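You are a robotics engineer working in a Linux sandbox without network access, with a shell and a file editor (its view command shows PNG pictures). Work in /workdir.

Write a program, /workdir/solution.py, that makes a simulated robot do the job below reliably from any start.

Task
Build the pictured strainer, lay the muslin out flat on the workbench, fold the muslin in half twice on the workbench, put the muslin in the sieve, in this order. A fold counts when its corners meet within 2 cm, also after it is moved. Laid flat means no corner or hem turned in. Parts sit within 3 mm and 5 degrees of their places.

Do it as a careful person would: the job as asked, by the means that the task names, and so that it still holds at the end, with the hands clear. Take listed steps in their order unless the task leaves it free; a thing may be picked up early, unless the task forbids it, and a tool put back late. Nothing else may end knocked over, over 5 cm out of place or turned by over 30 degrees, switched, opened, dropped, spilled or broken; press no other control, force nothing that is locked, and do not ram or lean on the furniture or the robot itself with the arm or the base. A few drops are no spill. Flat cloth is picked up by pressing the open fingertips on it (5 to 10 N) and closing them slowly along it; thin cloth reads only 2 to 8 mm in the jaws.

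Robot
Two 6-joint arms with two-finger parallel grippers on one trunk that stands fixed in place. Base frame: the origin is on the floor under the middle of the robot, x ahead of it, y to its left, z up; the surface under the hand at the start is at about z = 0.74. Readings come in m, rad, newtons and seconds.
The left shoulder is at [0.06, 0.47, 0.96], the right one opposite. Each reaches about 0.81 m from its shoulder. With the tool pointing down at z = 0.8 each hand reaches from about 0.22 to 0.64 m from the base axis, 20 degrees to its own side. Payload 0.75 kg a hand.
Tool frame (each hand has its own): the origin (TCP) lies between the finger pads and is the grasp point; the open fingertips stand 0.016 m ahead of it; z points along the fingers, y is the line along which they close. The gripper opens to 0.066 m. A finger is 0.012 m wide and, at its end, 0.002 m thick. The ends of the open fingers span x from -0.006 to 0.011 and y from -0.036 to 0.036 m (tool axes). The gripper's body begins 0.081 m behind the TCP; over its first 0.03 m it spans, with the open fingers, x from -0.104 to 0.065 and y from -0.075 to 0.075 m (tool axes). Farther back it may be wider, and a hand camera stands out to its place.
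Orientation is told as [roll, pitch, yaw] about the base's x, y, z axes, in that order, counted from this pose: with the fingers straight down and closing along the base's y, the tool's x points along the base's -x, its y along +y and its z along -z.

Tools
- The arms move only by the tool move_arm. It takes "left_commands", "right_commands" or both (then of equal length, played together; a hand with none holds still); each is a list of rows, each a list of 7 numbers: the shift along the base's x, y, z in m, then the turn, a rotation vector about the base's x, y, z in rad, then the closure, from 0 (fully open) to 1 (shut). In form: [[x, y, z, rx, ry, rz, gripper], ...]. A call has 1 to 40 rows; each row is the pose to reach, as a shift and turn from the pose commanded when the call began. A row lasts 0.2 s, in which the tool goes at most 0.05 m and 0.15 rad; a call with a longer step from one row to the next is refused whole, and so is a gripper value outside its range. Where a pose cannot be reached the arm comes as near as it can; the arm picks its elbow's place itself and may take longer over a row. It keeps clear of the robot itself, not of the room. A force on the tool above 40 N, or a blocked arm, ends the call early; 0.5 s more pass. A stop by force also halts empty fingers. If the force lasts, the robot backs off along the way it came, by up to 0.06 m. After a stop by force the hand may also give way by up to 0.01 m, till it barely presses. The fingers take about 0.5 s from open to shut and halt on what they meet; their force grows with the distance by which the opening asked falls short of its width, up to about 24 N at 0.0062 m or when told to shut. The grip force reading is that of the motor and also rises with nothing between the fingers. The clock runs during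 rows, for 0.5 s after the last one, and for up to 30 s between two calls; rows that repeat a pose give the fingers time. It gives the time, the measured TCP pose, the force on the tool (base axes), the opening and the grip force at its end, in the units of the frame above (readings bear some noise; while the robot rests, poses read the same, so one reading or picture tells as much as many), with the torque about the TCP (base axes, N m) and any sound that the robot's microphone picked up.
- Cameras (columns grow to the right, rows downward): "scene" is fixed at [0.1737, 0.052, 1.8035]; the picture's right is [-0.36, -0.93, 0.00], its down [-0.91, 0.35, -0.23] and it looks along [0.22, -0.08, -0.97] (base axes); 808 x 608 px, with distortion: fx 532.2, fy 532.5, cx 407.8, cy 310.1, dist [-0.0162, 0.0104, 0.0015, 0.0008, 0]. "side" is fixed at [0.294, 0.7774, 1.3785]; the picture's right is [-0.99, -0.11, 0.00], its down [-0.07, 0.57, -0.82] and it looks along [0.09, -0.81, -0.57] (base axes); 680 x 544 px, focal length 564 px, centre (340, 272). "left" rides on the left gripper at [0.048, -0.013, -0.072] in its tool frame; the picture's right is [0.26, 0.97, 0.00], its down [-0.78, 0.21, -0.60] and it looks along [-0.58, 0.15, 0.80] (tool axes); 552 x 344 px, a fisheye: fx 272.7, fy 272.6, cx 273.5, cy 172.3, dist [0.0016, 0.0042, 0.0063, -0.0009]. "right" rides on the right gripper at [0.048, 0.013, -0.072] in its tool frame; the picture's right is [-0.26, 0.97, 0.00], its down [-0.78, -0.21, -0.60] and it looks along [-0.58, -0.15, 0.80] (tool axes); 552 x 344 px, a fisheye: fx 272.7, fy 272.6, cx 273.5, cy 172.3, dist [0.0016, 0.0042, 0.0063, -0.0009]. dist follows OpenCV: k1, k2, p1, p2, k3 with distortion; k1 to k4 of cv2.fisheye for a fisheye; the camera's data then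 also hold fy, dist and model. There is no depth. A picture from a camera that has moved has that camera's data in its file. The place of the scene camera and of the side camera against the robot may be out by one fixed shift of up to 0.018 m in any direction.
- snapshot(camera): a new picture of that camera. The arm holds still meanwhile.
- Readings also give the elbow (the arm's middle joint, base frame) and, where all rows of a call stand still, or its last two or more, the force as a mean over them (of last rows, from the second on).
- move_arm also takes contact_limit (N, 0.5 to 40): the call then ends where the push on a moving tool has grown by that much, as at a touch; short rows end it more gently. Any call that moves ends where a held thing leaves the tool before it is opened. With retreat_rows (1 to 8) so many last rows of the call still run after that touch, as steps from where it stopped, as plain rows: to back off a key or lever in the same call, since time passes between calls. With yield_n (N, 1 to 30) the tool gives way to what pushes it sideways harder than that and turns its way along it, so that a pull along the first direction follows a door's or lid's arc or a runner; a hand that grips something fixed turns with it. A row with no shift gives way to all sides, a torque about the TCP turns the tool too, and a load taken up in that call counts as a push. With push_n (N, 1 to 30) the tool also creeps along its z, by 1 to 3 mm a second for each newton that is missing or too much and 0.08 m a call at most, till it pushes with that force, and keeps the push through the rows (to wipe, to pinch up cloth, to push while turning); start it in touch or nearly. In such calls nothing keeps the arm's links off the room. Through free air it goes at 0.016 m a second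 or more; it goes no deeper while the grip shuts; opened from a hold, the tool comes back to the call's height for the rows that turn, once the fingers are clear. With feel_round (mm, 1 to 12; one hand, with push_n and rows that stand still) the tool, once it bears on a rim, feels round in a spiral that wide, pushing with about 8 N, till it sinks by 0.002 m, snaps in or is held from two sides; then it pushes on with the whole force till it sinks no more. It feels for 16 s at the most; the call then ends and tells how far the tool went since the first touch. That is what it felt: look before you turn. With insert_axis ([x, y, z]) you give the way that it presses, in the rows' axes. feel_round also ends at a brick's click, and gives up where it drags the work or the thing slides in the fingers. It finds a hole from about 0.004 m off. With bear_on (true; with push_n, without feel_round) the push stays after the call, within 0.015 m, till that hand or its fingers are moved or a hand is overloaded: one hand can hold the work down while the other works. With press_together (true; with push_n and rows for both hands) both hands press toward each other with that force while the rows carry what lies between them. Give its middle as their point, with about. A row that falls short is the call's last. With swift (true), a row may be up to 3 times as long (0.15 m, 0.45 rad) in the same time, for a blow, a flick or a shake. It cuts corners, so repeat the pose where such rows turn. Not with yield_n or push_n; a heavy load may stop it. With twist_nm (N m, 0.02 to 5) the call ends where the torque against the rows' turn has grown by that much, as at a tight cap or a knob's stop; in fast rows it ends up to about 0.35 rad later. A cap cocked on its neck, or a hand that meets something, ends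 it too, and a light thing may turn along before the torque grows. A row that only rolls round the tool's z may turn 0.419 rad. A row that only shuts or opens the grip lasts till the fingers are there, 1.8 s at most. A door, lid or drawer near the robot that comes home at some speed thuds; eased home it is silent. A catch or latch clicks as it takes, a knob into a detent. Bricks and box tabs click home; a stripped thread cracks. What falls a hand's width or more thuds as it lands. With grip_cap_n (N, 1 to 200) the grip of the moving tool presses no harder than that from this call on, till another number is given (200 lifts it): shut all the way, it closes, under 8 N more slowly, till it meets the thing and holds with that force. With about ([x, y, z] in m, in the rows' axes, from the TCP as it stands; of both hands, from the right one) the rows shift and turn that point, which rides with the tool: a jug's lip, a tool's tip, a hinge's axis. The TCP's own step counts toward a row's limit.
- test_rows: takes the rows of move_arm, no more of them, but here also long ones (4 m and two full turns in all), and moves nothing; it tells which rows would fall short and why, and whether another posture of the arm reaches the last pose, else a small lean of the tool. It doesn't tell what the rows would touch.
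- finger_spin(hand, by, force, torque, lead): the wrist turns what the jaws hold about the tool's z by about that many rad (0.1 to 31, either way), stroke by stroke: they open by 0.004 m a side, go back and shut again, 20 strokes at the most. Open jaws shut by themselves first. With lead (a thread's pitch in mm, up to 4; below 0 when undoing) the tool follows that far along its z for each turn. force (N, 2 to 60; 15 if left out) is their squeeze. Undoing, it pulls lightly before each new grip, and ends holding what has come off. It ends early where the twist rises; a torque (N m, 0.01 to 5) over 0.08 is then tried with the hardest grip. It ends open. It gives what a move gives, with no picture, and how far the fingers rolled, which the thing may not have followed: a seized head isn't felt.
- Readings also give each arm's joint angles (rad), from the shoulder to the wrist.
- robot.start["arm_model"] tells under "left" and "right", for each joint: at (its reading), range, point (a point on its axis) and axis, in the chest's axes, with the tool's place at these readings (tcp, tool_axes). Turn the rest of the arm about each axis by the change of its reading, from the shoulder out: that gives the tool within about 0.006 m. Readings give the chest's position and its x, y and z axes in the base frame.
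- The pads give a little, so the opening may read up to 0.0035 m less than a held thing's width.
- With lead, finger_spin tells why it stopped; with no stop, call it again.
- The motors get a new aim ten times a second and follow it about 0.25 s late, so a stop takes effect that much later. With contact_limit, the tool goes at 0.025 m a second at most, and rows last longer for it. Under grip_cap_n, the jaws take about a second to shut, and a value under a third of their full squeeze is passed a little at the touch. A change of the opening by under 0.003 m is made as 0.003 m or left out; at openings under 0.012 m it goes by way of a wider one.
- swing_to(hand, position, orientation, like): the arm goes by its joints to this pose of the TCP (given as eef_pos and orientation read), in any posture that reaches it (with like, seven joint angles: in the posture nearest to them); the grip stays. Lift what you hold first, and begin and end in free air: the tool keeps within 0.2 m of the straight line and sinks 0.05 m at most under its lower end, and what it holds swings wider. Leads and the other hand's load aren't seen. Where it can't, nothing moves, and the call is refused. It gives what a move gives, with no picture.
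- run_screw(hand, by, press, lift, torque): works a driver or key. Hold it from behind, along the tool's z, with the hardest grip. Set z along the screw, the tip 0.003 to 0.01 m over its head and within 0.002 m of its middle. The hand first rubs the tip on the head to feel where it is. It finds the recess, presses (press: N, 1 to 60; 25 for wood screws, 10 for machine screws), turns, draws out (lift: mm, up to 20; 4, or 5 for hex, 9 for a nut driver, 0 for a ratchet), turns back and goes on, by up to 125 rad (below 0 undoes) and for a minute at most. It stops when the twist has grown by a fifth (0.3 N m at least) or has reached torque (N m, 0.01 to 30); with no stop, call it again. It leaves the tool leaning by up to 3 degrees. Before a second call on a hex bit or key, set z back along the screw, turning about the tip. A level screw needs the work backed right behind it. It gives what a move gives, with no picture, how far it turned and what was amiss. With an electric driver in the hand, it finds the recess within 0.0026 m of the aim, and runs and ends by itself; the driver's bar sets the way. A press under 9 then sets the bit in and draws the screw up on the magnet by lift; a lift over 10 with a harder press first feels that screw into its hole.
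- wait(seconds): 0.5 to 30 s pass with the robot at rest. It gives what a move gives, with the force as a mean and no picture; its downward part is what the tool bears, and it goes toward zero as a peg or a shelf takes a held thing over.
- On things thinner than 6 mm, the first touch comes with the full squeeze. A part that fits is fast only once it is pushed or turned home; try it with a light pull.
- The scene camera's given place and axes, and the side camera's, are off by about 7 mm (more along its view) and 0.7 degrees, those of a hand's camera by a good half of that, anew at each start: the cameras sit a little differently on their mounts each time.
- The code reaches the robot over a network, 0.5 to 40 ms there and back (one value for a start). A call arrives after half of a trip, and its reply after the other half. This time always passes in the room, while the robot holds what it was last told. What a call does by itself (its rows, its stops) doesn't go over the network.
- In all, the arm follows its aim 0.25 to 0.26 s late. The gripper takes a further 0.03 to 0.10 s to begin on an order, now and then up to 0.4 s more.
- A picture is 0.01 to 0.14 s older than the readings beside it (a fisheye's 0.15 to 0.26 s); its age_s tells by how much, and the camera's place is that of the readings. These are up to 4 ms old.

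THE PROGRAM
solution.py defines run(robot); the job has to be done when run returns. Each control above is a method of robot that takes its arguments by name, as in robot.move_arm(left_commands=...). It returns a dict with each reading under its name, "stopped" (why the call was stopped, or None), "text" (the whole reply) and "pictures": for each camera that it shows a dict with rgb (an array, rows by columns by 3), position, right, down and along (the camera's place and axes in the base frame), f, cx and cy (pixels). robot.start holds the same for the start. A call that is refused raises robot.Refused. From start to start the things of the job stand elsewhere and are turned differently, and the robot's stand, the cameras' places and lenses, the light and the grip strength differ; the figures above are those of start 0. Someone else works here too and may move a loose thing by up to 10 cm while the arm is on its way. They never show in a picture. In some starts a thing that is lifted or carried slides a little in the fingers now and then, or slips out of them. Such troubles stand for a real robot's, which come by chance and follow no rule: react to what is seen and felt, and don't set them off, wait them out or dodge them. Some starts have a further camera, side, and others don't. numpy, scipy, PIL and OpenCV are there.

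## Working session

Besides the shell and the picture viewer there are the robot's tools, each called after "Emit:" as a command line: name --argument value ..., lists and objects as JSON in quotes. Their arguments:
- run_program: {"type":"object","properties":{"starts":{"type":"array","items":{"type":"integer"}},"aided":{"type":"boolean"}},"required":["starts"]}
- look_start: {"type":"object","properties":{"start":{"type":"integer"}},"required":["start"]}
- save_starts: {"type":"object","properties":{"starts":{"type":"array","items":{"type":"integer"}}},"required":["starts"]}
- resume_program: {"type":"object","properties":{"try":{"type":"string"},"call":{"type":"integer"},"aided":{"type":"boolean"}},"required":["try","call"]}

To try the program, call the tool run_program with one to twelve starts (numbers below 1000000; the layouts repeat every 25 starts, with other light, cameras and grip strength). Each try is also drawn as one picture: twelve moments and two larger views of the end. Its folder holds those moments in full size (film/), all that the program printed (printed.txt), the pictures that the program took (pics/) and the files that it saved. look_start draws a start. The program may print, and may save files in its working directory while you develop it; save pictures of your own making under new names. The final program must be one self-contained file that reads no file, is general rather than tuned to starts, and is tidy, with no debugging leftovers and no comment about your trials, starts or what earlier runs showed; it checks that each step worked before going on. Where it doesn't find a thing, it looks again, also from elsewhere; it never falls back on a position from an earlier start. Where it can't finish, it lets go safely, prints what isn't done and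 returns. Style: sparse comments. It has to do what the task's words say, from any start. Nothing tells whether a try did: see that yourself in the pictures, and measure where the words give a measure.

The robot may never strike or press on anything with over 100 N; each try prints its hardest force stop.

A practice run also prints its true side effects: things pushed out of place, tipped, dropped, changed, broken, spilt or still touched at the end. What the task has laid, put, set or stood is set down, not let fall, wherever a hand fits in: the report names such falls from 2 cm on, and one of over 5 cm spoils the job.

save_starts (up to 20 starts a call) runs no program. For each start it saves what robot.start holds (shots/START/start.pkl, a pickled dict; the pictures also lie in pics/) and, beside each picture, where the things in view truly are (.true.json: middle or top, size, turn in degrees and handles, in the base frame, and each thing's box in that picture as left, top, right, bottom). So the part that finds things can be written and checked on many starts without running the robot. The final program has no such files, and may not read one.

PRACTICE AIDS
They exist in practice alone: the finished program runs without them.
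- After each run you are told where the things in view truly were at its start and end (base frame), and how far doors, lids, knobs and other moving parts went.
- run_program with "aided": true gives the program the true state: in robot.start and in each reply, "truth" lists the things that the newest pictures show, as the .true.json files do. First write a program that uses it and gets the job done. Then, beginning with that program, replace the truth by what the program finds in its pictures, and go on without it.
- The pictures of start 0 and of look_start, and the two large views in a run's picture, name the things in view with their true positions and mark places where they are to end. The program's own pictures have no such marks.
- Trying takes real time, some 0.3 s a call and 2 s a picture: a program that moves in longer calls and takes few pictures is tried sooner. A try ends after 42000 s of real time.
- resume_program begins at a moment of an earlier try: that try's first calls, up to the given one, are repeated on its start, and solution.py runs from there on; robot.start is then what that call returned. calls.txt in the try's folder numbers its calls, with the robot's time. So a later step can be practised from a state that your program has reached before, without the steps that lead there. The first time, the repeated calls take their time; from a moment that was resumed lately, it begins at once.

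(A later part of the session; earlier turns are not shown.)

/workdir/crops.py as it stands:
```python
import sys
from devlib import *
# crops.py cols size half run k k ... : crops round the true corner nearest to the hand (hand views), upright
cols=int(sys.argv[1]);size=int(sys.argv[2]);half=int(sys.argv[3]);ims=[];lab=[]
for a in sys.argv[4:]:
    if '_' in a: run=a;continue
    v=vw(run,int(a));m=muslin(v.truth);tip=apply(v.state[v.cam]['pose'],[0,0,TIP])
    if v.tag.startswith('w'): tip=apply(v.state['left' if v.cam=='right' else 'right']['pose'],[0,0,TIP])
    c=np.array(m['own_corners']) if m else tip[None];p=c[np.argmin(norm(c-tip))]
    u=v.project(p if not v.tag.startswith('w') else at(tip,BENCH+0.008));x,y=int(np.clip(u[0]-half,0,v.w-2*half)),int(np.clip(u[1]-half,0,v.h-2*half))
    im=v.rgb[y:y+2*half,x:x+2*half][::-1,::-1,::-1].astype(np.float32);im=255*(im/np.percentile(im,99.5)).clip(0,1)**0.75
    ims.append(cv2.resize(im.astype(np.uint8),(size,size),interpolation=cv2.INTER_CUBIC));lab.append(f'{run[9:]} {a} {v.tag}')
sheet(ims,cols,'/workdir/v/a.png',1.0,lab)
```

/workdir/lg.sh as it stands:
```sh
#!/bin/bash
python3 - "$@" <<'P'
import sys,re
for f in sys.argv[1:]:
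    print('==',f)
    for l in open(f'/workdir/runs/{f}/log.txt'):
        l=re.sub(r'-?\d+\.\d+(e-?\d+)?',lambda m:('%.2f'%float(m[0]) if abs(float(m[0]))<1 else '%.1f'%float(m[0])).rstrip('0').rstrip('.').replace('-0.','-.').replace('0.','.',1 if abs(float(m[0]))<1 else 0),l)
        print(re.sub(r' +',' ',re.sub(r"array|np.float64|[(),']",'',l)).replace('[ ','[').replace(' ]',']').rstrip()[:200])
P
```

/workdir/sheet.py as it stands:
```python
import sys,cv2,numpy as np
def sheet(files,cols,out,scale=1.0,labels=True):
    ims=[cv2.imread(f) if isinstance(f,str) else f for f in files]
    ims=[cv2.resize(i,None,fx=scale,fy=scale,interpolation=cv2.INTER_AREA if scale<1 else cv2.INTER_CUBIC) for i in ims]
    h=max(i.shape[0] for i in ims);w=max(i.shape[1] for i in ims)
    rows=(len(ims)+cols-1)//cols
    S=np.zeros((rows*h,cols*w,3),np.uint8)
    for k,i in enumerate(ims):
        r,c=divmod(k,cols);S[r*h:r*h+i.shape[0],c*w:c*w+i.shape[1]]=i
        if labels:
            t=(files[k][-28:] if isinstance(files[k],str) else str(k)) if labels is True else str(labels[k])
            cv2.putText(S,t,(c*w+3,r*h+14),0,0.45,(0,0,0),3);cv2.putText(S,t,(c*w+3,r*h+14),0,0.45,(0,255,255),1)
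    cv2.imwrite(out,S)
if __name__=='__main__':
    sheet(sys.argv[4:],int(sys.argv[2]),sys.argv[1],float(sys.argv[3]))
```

Emit:
run_program --starts '[16,20,14,11,5,2]' --aided true

```text
start 16: the program ran to its end; ended at 234 s after 160 calls; force stops 0; side effects: none; picture: runs/024_start16/film.png
truly, at the start (base frame, m): bamboo leg middle [0.328, 0.351, 0.81], turned 92.0 degrees; bamboo leg middle [0.33, 0.291, 0.81], turned 92.0 degrees; bamboo leg middle [0.333, 0.231, 0.81], turned 92.0 degrees; bamboo leg middle [0.336, 0.171, 0.81], turned 92.0 degrees; sieve middle [0.512, 0.465, 0.772], turned -10.0 degrees; muslin middle [0.499, -0.123, 0.759], its own corners [[0.584, -0.093, 0.748], [0.516, -0.046, 0.741], [0.424, -0.097, 0.773], [0.525, -0.211, 0.74]], 21% lying open; workbench top [0.615, -0.052, 0.74], turned 92.0 degrees; sieve top [0.512, 0.465, 0.772], turned 170.0 degrees; parts board middle [0.454, 0.326, 0.75], turned -88.0 degrees; drip stand middle [0.494, 0.208, 0.771], turned -88.0 degrees; leaflet middle [0.778, 0.183, 0.873], turned -90.0 degrees
truly, at the end (base frame, m): bamboo leg middle [0.328, 0.351, 0.81], turned 92.0 degrees; bamboo leg middle [0.33, 0.291, 0.81], turned 92.0 degrees; bamboo leg middle [0.333, 0.231, 0.81], turned 92.0 degrees; bamboo leg middle [0.336, 0.171, 0.81], turned 92.0 degrees; sieve middle [0.512, 0.465, 0.772], turned -10.0 degrees; muslin middle [0.414, -0.164, 0.742], its own corners [[0.577, -0.25, 0.746], [0.499, 0.003, 0.743], [0.25, -0.082, 0.735], [0.323, -0.327, 0.745]], 94% lying open; workbench top [0.615, -0.052, 0.74], turned 92.0 degrees; sieve top [0.512, 0.465, 0.772], turned 170.0 degrees; basket middle [0.412, -0.432, 0.765], turned -88.0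 degrees; steel platter middle [0.587, -0.424, 0.752], turned -88.0 degrees; parts board middle [0.454, 0.326, 0.75], turned -88.0 degrees; drip stand middle [0.494, 0.208, 0.771], turned -88.0 degrees; yellow key middle [0.457, -0.695, 0.773], slid to -0.0 (shut 0.0, open 0.002); small balance middle [0.533, -0.641, 0.772], turned -88.0 degrees
truly, parts that move: yellow key slides from 0 (shut) to 2 (open) mm: -0 at the start, -0 to -0 on the way, -0 at the end

start 20: the program crashed; ended at 33 s after 19 calls; force stops 0; side effects: none; picture: runs/024_start20/film.png
truly, at the start (base frame, m): bamboo leg middle [0.342, 0.341, 0.81], turned 88.0 degrees; bamboo leg middle [0.34, 0.281, 0.81], turned 88.0 degrees; bamboo leg middle [0.337, 0.221, 0.81], turned 88.0 degrees; bamboo leg middle [0.335, 0.161, 0.81], turned 88.0 degrees; sieve middle [0.52, 0.44, 0.772], turned -18.0 degrees; muslin middle [0.433, -0.11, 0.761], its own corners [[0.531, -0.112, 0.741], [0.467, -0.068, 0.741], [0.349, -0.044, 0.741], [0.49, -0.167, 0.743]], 24% lying open; workbench top [0.594, -0.085, 0.74], turned 88.0 degrees; sieve top [0.52, 0.44, 0.772], turned 162.0 degrees; parts board middle [0.466, 0.306, 0.75], turned -92.0 degrees; drip stand middle [0.496, 0.184, 0.771], turned -92.0 degrees; leaflet middle [0.779, 0.148, 0.873], turned -98.0 degrees
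truly, at the end (base frame, m): bamboo leg middle [0.342, 0.341, 0.81], turned 88.0 degrees; bamboo leg middle [0.34, 0.281, 0.81], turned 88.0 degrees; bamboo leg middle [0.337, 0.221, 0.81], turned 88.0 degrees; bamboo leg middle [0.335, 0.161, 0.81], turned 88.0 degrees; sieve middle [0.52, 0.44, 0.772], turned -18.0 degrees; muslin middle [0.553, -0.261, 0.759], its own corners [[0.529, -0.327, 0.745], [0.597, -0.172, 0.743], [0.576, -0.249, 0.742], [0.492, -0.295, 0.741]], 24% lying open; workbench top [0.594, -0.085, 0.74], turned 88.0 degrees; sieve top [0.52, 0.44, 0.772], turned 162.0 degrees; basket middle [0.36, -0.445, 0.765], turned -92.0 degrees; steel platter middle [0.535, -0.453, 0.752], turned -92.0 degrees; parts board middle [0.466, 0.306, 0.75], turned -92.0 degrees; drip stand middle [0.496, 0.184, 0.771], turned -92.0 degrees; yellow key middle [0.383, -0.712, 0.773], slid to -0.0 (shut 0.0, open 0.002); small balance middle [0.463, -0.665, 0.772], turned -92.0 degrees
truly, parts that move: yellow key slides from 0 (shut) to 2 (open) mm: -0 at the start, -0 to -0 on the way, -0 at the end
Traceback (most recent call last):
  File "solution.py", line 1744, in run
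    if not flatten(f,['roll','open'][n%2]): return
           ~~~~~~~^^^^^^^^^^^^^^^^^^^^^^^^
  File "solution.py", line 1722, in flatten
    held=f.pinch(cs,f.ahead,depth,follow=0.0,roll=0.04)
  File "solution.py", line 1563, in pinch
    grasps = self.grasps(corners, closing, depth)
  File "solution.py", line 1558, in grasps
    return {arm: self.aim(T, corners[arm], depth) for arm, T in self.hands.stances(wishes, True).items()}
                                                                ~~~~~~~~~~~~~~~~~~^^^^^^^^^^^^^^
  File "solution.py", line 756, in stances
    raise Failure('a place is out of reach')
<run_path>.Failure: a place is out of reach

start 14: the program crashed; ended at 10 s after 5 calls; force stops 0; side effects: none; picture: runs/024_start14/film.png
truly, at the start (base frame, m): bamboo leg middle [0.343, 0.343, 0.81], turned 90.0 degrees; bamboo leg middle [0.344, 0.283, 0.81], turned 90.0 degrees; bamboo leg middle [0.345, 0.223, 0.81], turned 90.0 degrees; bamboo leg middle [0.345, 0.164, 0.81], turned 90.0 degrees; sieve middle [0.554, 0.442, 0.772], turned 98.0 degrees; muslin middle [0.503, -0.109, 0.758], its own corners [[0.584, -0.113, 0.741], [0.537, -0.06, 0.741], [0.456, -0.097, 0.741], [0.51, -0.166, 0.741]], 20% lying open; workbench top [0.616, -0.069, 0.74], turned 90.0 degrees; sieve top [0.554, 0.442, 0.772], turned -82.0 degrees; drip stand middle [0.505, 0.195, 0.771], turned -90.0 degrees; parts board middle [0.469, 0.315, 0.75], turned -90.0 degrees; basket middle [0.4, -0.441, 0.765], turned -90.0 degrees
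truly, at the end (base frame, m): bamboo leg middle [0.343, 0.343, 0.81], turned 90.0 degrees; bamboo leg middle [0.344, 0.283, 0.81], turned 90.0 degrees; bamboo leg middle [0.345, 0.223, 0.81], turned 90.0 degrees; bamboo leg middle [0.345, 0.164, 0.81], turned 90.0 degrees; sieve middle [0.554, 0.442, 0.772], turned 98.0 degrees; muslin middle [0.503, -0.109, 0.758], its own corners [[0.584, -0.113, 0.741], [0.537, -0.06, 0.741], [0.456, -0.097, 0.741], [0.51, -0.166, 0.741]], 20% lying open; workbench top [0.616, -0.069, 0.74], turned 90.0 degrees; sieve top [0.554, 0.442, 0.772], turned -82.0 degrees; basket middle [0.4, -0.441, 0.765], turned -90.0 degrees; steel platter middle [0.575, -0.44, 0.752], turned -90.0 degrees; parts board middle [0.469, 0.315, 0.75], turned -90.0 degrees; drip stand middle [0.505, 0.195, 0.771], turned -90.0 degrees; yellow key middle [0.437, -0.706, 0.773], slid to -0.0 (shut 0.0, open 0.002); small balance middle [0.514, -0.655, 0.772], turned -90.0 degrees
truly, parts that move: yellow key slides from 0 (shut) to 2 (open) mm: -0 at the start, -0 to -0 on the way, -0 at the end
Traceback (most recent call last):
  File "solution.py", line 1744, in run
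    if not flatten(f,['roll','open'][n%2]): return
           ~~~~~~~^^^^^^^^^^^^^^^^^^^^^^^^
  File "solution.py", line 1722, in flatten
    held=f.pinch(cs,f.ahead,depth,follow=0.0,roll=0.04)
  File "solution.py", line 1563, in pinch
    grasps = self.grasps(corners, closing, depth)
  File "solution.py", line 1558, in grasps
    return {arm: self.aim(T, corners[arm], depth) for arm, T in self.hands.stances(wishes, True).items()}
                                                                ~~~~~~~~~~~~~~~~~~^^^^^^^^^^^^^^
  File "solution.py", line 756, in stances
    raise Failure('a place is out of reach')
<run_path>.Failure: a place is out of reach

start 11: the program ran to its end; ended at 84 s after 54 calls; force stops 2, the hardest at 57 N; side effects: none; picture: runs/024_start11/film.png
truly, at the start (base frame, m): bamboo leg middle [0.335, 0.333, 0.81], turned 91.0 degrees; bamboo leg middle [0.336, 0.273, 0.81], turned 91.0 degrees; bamboo leg middle [0.337, 0.213, 0.81], turned 91.0 degrees; bamboo leg middle [0.338, 0.153, 0.81], turned 91.0 degrees; sieve middle [0.553, 0.444, 0.772], turned -10.0 degrees; muslin middle [0.397, -0.078, 0.762], its own corners [[0.46, -0.142, 0.754], [0.461, -0.054, 0.74], [0.344, 0.004, 0.742], [0.377, -0.147, 0.741]], 23% lying open; workbench top [0.61, -0.078, 0.74], turned 91.0 degrees; sieve top [0.553, 0.444, 0.772], turned 170.0 degrees; drip stand middle [0.497, 0.186, 0.771], turned -89.0 degrees; parts board middle [0.46, 0.305, 0.75], turned -89.0 degrees; basket middle [0.396, -0.451, 0.765], turned -89.0 degrees
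truly, at the end (base frame, m): bamboo leg middle [0.335, 0.333, 0.81], turned 91.0 degrees; bamboo leg middle [0.336, 0.273, 0.81], turned 91.0 degrees; bamboo leg middle [0.337, 0.213, 0.81], turned 91.0 degrees; bamboo leg middle [0.338, 0.153, 0.81], turned 91.0 degrees; sieve middle [0.553, 0.444, 0.772], turned -10.0 degrees; muslin middle [0.578, -0.034, 0.756], its own corners [[0.543, -0.126, 0.741], [0.603, 0.049, 0.742], [0.498, 0.069, 0.752], [0.548, -0.019, 0.74]], 27% lying open; workbench top [0.61, -0.078, 0.74], turned 91.0 degrees; sieve top [0.553, 0.444, 0.772], turned 170.0 degrees; basket middle [0.396, -0.451, 0.765], turned -89.0 degrees; steel platter middle [0.571, -0.448, 0.752], turned -89.0 degrees; parts board middle [0.46, 0.305, 0.75], turned -89.0 degrees; drip stand middle [0.497, 0.186, 0.771], turned -89.0 degrees; yellow key middle [0.433, -0.715, 0.773], slid to -0.0 (shut 0.0, open 0.002); small balance middle [0.511, -0.664, 0.772], turned -89.0 degrees
truly, parts that move: yellow key slides from 0 (shut) to 2 (open) mm: -0 at the start, -0 to -0 on the way, -0 at the end

start 5: the program ran to its end; ended at 247 s after 159 calls; force stops 1, the hardest at 48 N; side effects: none; picture: runs/024_start5/film.png
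truly, at the start (base frame, m): bamboo leg middle [0.338, 0.324, 0.81], turned 89.0 degrees; bamboo leg middle [0.336, 0.264, 0.81], turned 89.0 degrees; bamboo leg middle [0.335, 0.204, 0.81], turned 89.0 degrees; bamboo leg middle [0.334, 0.144, 0.81], turned 89.0 degrees; sieve middle [0.551, 0.4, 0.772], turned 178.0 degrees; muslin middle [0.461, -0.12, 0.76], its own corners [[0.552, -0.113, 0.741], [0.5, -0.052, 0.741], [0.399, -0.062, 0.741], [0.477, -0.2, 0.741]], 21% lying open; workbench top [0.599, -0.096, 0.74], turned 89.0 degrees; sieve top [0.551, 0.4, 0.772], turned -2.0 degrees; drip stand middle [0.495, 0.171, 0.771], turned -91.0 degrees; parts board middle [0.462, 0.292, 0.75], turned -91.0 degrees; basket middle [0.374, -0.462, 0.765], turned -91.0 degrees
truly, at the end (base frame, m): bamboo leg middle [0.338, 0.324, 0.81], turned 89.0 degrees; bamboo leg middle [0.336, 0.264, 0.81], turned 89.0 degrees; bamboo leg middle [0.335, 0.204, 0.81], turned 89.0 degrees; bamboo leg middle [0.334, 0.144, 0.81], turned 89.0 degrees; sieve middle [0.551, 0.4, 0.772], turned 178.0 degrees; muslin middle [0.432, -0.228, 0.743], its own corners [[0.567, -0.348, 0.749], [0.505, -0.119, 0.741], [0.285, -0.104, 0.742], [0.321, -0.361, 0.756]], 91% lying open; workbench top [0.599, -0.096, 0.74], turned 89.0 degrees; sieve top [0.551, 0.4, 0.772], turned -2.0 degrees; basket middle [0.374, -0.462, 0.765], turned -91.0 degrees; steel platter middle [0.549, -0.465, 0.752], turned -91.0 degrees; parts board middle [0.462, 0.292, 0.75], turned -91.0 degrees; drip stand middle [0.495, 0.171, 0.771], turned -91.0 degrees; yellow key middle [0.403, -0.727, 0.773], slid to -0.0 (shut 0.0, open 0.002); small balance middle [0.482, -0.679, 0.772], turned -91.0 degrees
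truly, parts that move: yellow key slides from 0 (shut) to 2 (open) mm: -0 at the start, -0 to -0 on the way, -0 at the end

start 2: the program ran to its end; ended at 216 s after 162 calls; force stops 1, the hardest at 53 N; side effects: none; picture: runs/024_start2/film.png
truly, at the start (base frame, m): bamboo leg middle [0.392, 0.387, 0.81], turned 87.0 degrees; bamboo leg middle [0.389, 0.327, 0.81], turned 87.0 degrees; bamboo leg middle [0.385, 0.267, 0.81], turned 87.0 degrees; bamboo leg middle [0.382, 0.207, 0.81], turned 87.0 degrees; sieve middle [0.557, 0.467, 0.772], turned -93.0 degrees; muslin middle [0.46, -0.065, 0.761], its own corners [[0.55, -0.058, 0.748], [0.495, -0.015, 0.741], [0.384, -0.01, 0.741], [0.458, -0.168, 0.741]], 22% lying open; workbench top [0.637, -0.043, 0.74], turned 87.0 degrees; sieve top [0.557, 0.467, 0.772], turned 87.0 degrees; parts board middle [0.515, 0.35, 0.75], turned -93.0 degrees; drip stand middle [0.543, 0.228, 0.771], turned -93.0 degrees; basket middle [0.397, -0.4, 0.765], turned -93.0 degrees
truly, at the end (base frame, m): bamboo leg middle [0.392, 0.387, 0.81], turned 87.0 degrees; bamboo leg middle [0.389, 0.327, 0.81], turned 87.0 degrees; bamboo leg middle [0.385, 0.267, 0.81], turned 87.0 degrees; bamboo leg middle [0.382, 0.207, 0.81], turned 87.0 degrees; sieve middle [0.557, 0.467, 0.772], turned -93.0 degrees; muslin middle [0.47, -0.162, 0.742], its own corners [[0.607, -0.289, 0.741], [0.591, -0.028, 0.751], [0.33, -0.036, 0.744], [0.343, -0.298, 0.741]], 94% lying open; workbench top [0.637, -0.043, 0.74], turned 87.0 degrees; sieve top [0.557, 0.467, 0.772], turned 87.0 degrees; basket middle [0.397, -0.4, 0.765], turned -93.0 degrees; steel platter middle [0.572, -0.41, 0.752], turned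 -93.0 degrees; parts board middle [0.515, 0.35, 0.75], turned -93.0 degrees; drip stand middle [0.543, 0.228, 0.771], turned -93.0 degrees; yellow key middle [0.416, -0.666, 0.773], slid to -0.0 (shut 0.0, open 0.002); small balance middle [0.496, -0.621, 0.772], turned -93.0 degrees
truly, parts that move: yellow key slides from 0 (shut) to 2 (open) mm: -0 at the start, -0 to -0 on the way, -0 at the end
```

```bash
cd /workdir && for s in 16 20 14 11 5 2; do ./lg.sh 024_start$s | grep -v -E '^CYC|^hang' | cut -c1-110 | head -14; done; cat runs/024_start*/log.txt | grep ^CYC | awk '{k=$2" "$3; a[k]=a[k]" "$4"/"$5} END{for(k in a) print k":"a[k]}' | sort
```

```text
== 024_start16
state 7 open .21 sides [132. 83. 110. 156.]
 pinch [l 1.6 [6 -1 4] r 1.6 [5 0 3]]
roll [l 0 .3 r 0 .19]
LAID roll [6 7] [1 5]
state 35 open .94 sides [267. 268. 251. 264.]
 SHORT 56.9 pinch<_run_code<_run_module_ right row 2: joint 2 at its end 1 is at the shoulder
 SHORT 57.6 pinch<_run_code<_run_module_ right row 1: joint 2 at its end 1 is at the shoulder
 SHORT 75.8 pinch<_run_code<_run_module_ right row 4: joint 2 at its end 1 is at the shoulder
 SHORT 153.4 pinch<_run_code<_run_module_ right row 1: joint 2 at its end 1 is at the shoulder
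 SHORT 154.1 pinch<_run_code<_run_module_ right row 1: joint 2 at its end 1 is at the shoulder
 SHORT 226.1 pinch<_run_code<_run_module_ right row 1: joint 2 at its end 1 is at the shoulder
 SHORT 226.8 pinch<_run_code<_run_module_ right row 1: joint 2 at its end 1 is at the shoulder
 SHORT 230.2 rows<release<_run_code<_run_ right row 1: joint 2 at its end 1 is at the shoulder
== 024_start20
state 8 open .24 sides [69. 78. 120. 187.]
 STOP 20.7 pinch<flatten<_run_code<_run in row 8 left hand: the held thing left the tool; the comman
 pinch [l 6.2 [2 -3 4] r 4.8 [1 3 2]]
 SHORT 26.1 rows<release<flatten<_run_co right row 1: the arm is stretched; short by .01 m and .02 rad
LAID open [4 5] [2 1]
state 33 open .24 sides [49. 169. 80. 96.]
== 024_start14
state 10 open .2 sides [91. 71. 89. 88.]
== 024_start11
state 10 open .23 sides [84. 89. 131. 155.]
 pinch [l 2.3 [-5 -2 0] r 2.8 [0 0 0]]
LAID open [6 7] [3 1]
state 39 open .83 sides [233. 270. 261. 210.]
 STOP 46 pinch<flatten<_run_code<_run in row 6 right hand: the force on the tool passed its limit
 pinch [l 17.3 [0 -1 1] r 14.5 [-9 -2 -1]]
LAID open [14 15] [3 3]
state 63 open .85 sides [228. 270. 259. 224.]
 STOP 71.3 pinch<flatten<_run_code<_run in row 7 right hand: the force on the tool passed its limit
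 pinch [l 11.5 [2 -1 1] r 16.4 [-7 -7 -1]]
 SHORT 77.4 rows<release<flatten<_run_co right row 5: the arm is stretched; short by 0 m and .02 rad
 SHORT 78.6 flatten<_run_code<_run_modul left row 1: the arm is stretched; short by .01 m and .02 rad
LAID open [20 21] [12 0]
== 024_start5
state 8 open .21 sides [115. 80. 101. 159.]
 STOP 16.1 pinch<flatten<_run_code<_run in row 7 left hand: the force on the tool passed its limit a
 pinch [l 11 [-6 -1 2] r 9.5 [1 2 0]]
roll [l 0 .29 r 0 .17]
LAID roll [6 7] [1 22]
state 37 open .89 sides [258. 246. 166. 259.]
 SHORT 56.5 pinch<_run_code<_run_module_ right row 2: joint 2 at its end 1 is at the shoulder
 SHORT 57.2 pinch<_run_code<_run_module_ right row 1: joint 2 at its end 1 is at the shoulder
== 024_start2
state 7 open .22 sides [144. 70. 111. 174.]
 STOP 15 pinch<flatten<_run_code<_run in row 7 left hand: the held thing left the tool; the comman
 pinch [l 14 [3 -4 2] r 11.9 [1 1 1]]
LAID open [6 7] [10 9]
state 31 open .95 sides [275. 263. 241. 261.]
 STOP 38 pinch<_run_code<_run_module_ in row 8 right hand: the held thing left the tool; the comma
 SHORT 50 pinch<_run_code<_run_module_ right row 2: joint 2 at its end 1 is at the shoulder
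 SHORT 50.7 pinch<_run_code<_run_module_ right row 1: joint 2 at its end 1 is at the shoulder
 SHORT 53.8 rows<release<_run_code<_run_ right row 2: joint 2 at its end 1 is at the shoulder
 SHORT 63.1 pinch<_run_code<_run_module_ right row 2: joint 2 at its end 1 is at the shoulder
 SHORT 63.9 pinch<_run_code<_run_module_ right row 1: joint 2 at its end 1 is at the shoulder
 SHORT 135.7 pinch<_run_code<_run_module_ right row 1: joint 2 at its end 1 is at the shoulder
 SHORT 136.4 pinch<_run_code<_run_module_ right row 1: joint 2 at its end 1 is at the shoulder
0 corner: 0.0/0.0 38.6/0.0 1.6/1.6
0 hem: 1.8/1.8 1.6/1.6 1.6/1.6
1 corner: 38.0/0.0
1 hem: 1.8/1.8 38.1/0.0 1.9/1.9 8.1/2.0
2 corner: 0.0/0.0
2 hem: 31.7/1.6 1.6/1.6 1.6/1.6 1.8/1.8
3 corner: 1.4/1.4 30.0/0.0
3 hem: 8.5/1.6 1.6/1.6 7.7/7.7
4 corner: 30.4/0.0 1.6/1.6
4 hem: 1.8/1.8 2.7/1.6 0.0/0.0
5 corner: 31.7/0.0
5 hem: 2.8/1.6 1.9/1.9 4.1/2.0
6 hem: 1.6/1.6 37.8/0.0 1.8/1.8 1.6/1.6
7 corner: 5.4/1.6 1.8/1.6
7 hem: 37.5/0.0 16.5/1.9 8.5/2.2
```

```bash
cd /workdir && python3 show.py 5 270 scene:state,scene:hang runs/024_start16 runs/024_start11 runs/024_start5 runs/024_start2 && cp v/a.png v/b.png && python3 crops.py 8 170 85 024_start16 2 3 6 7 024_start5 2 3 6 7 024_start2 2 3 6 7 024_start11 2 3 6 7 && python3 -c "
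import cv2,numpy as np
a,b=cv2.imread('v/a.png'),cv2.imread('v/b.png');w=max(a.shape[1],b.shape[1])
cv2.imwrite('v/a.png',np.vstack([np.pad(x,((0,0),(0,w-x.shape[1]),(0,0))) for x in (b,a)]))"
```

```text
(no output)
```

View /workdir/v/a.png

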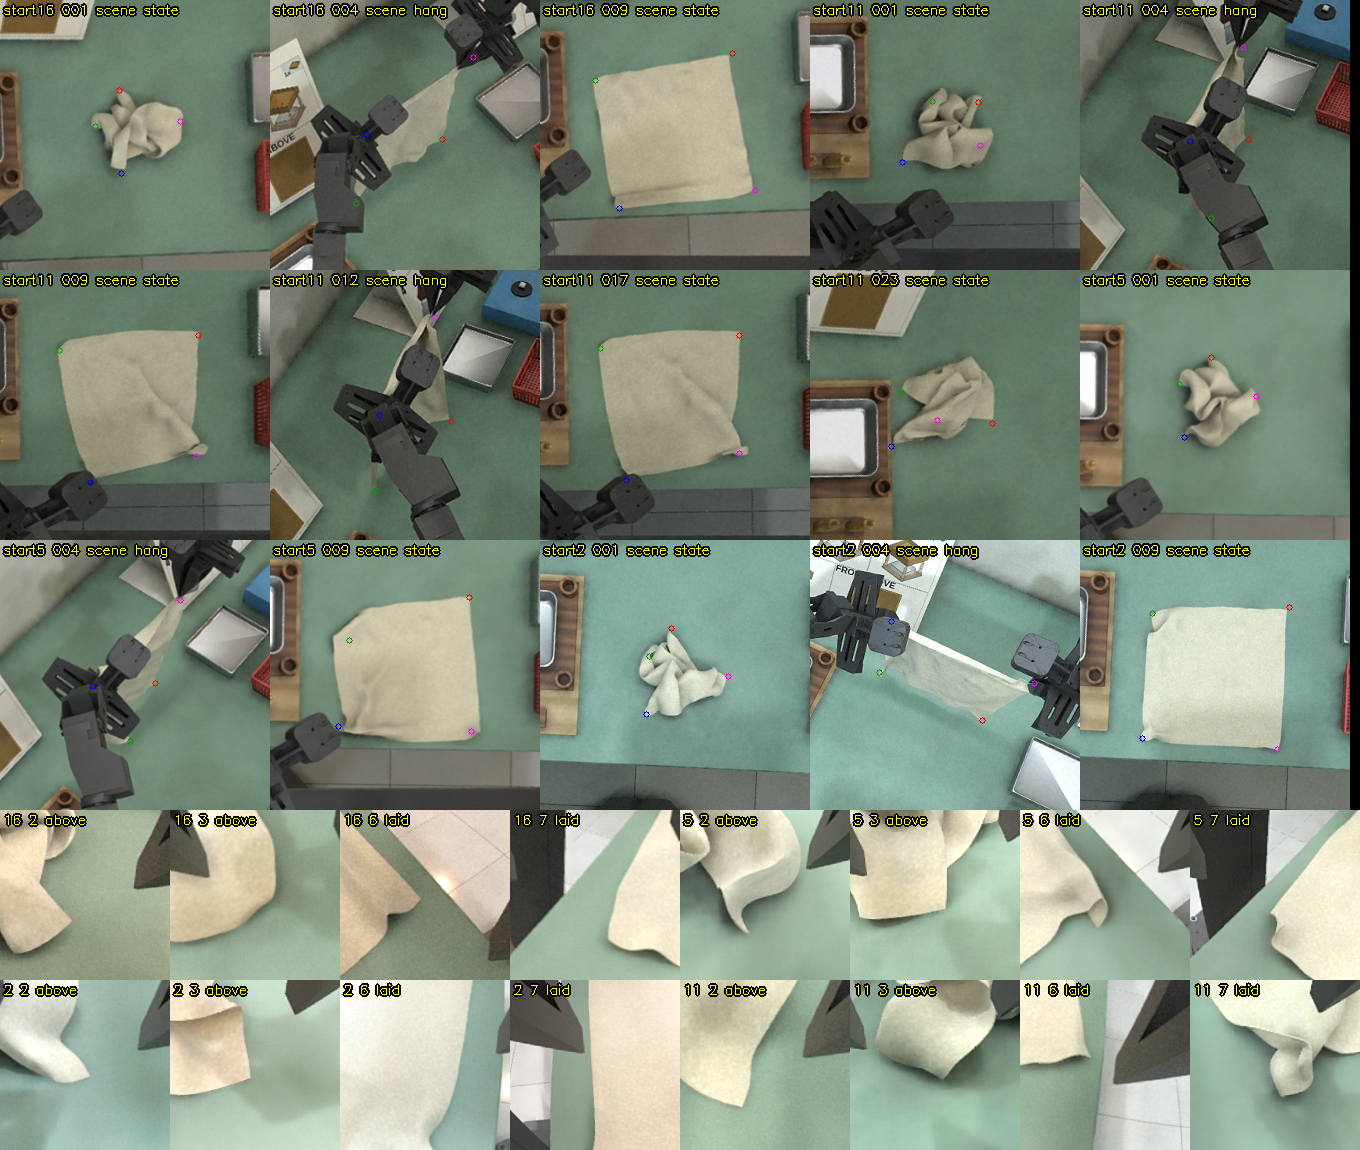

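```bash
cd /workdir && wc -l src/*.py && cat mk.sh lg.sh bl.sh
```

```text
   290 src/arm.py
    62 src/arm0.py
   159 src/base.py
   275 src/build.py
   124 src/calib.py
    56 src/cloth.py
    92 src/dev.py
   177 src/edges.py
    34 src/exp1.py
    33 src/exp10.py
    16 src/exp11.py
    67 src/exp12.py
    31 src/exp13.py
    24 src/exp2.py
    18 src/exp3.py
    16 src/exp4.py
    13 src/exp5.py
    20 src/exp6.py
     9 src/exp7.py
    67 src/exp8.py
    37 src/exp9.py
   151 src/fold.py
   192 src/fold_old.py
    39 src/job.py
   172 src/parts.py
   157 src/reach.py
  2331 total
#!/bin/bash
cd /workdir; cat src/base.py src/edges.py src/arm.py src/reach.py src/parts.py src/calib.py $(ls src/cloth.py 2>/dev/null) src/job.py $(ls src/build.py src/fold.py 2>/dev/null) "$@" > solution.py; python3 -m py_compile solution.py
#!/bin/bash
python3 - "$@" <<'P'
import sys,re
for f in sys.argv[1:]:
    print('==',f)
    for l in open(f'/workdir/runs/{f}/log.txt'):
        l=re.sub(r'-?\d+\.\d+(e-?\d+)?',lambda m:('%.2f'%float(m[0]) if abs(float(m[0]))<1 else '%.1f'%float(m[0])).rstrip('0').rstrip('.').replace('-0.','-.').replace('0.','.',1 if abs(float(m[0]))<1 else 0),l)
        print(re.sub(r' +',' ',re.sub(r"array|np.float64|[(),']",'',l)).replace('[ ','[').replace(' ]',']').rstrip()[:200])
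P
#!/bin/bash
# brief build log
for r in "$@"; do ./lg.sh $r | awk '/^==/{printf "\n%s ",$2} /^corner/{printf "\n  %s %s: ",substr($4,1,1),$5} /hover/{printf "h"} /probe/{printf "p(%s ",$4} /planted/{s=$0;sub(/.*planted/,"",s);printf "%s",s} /^sieve/{printf "\n  sieve %s %s ",$3,$4} /watch/{printf "w"} /lost|FAIL|STOP|end/{printf " | %s",$0}'; done; echo
```

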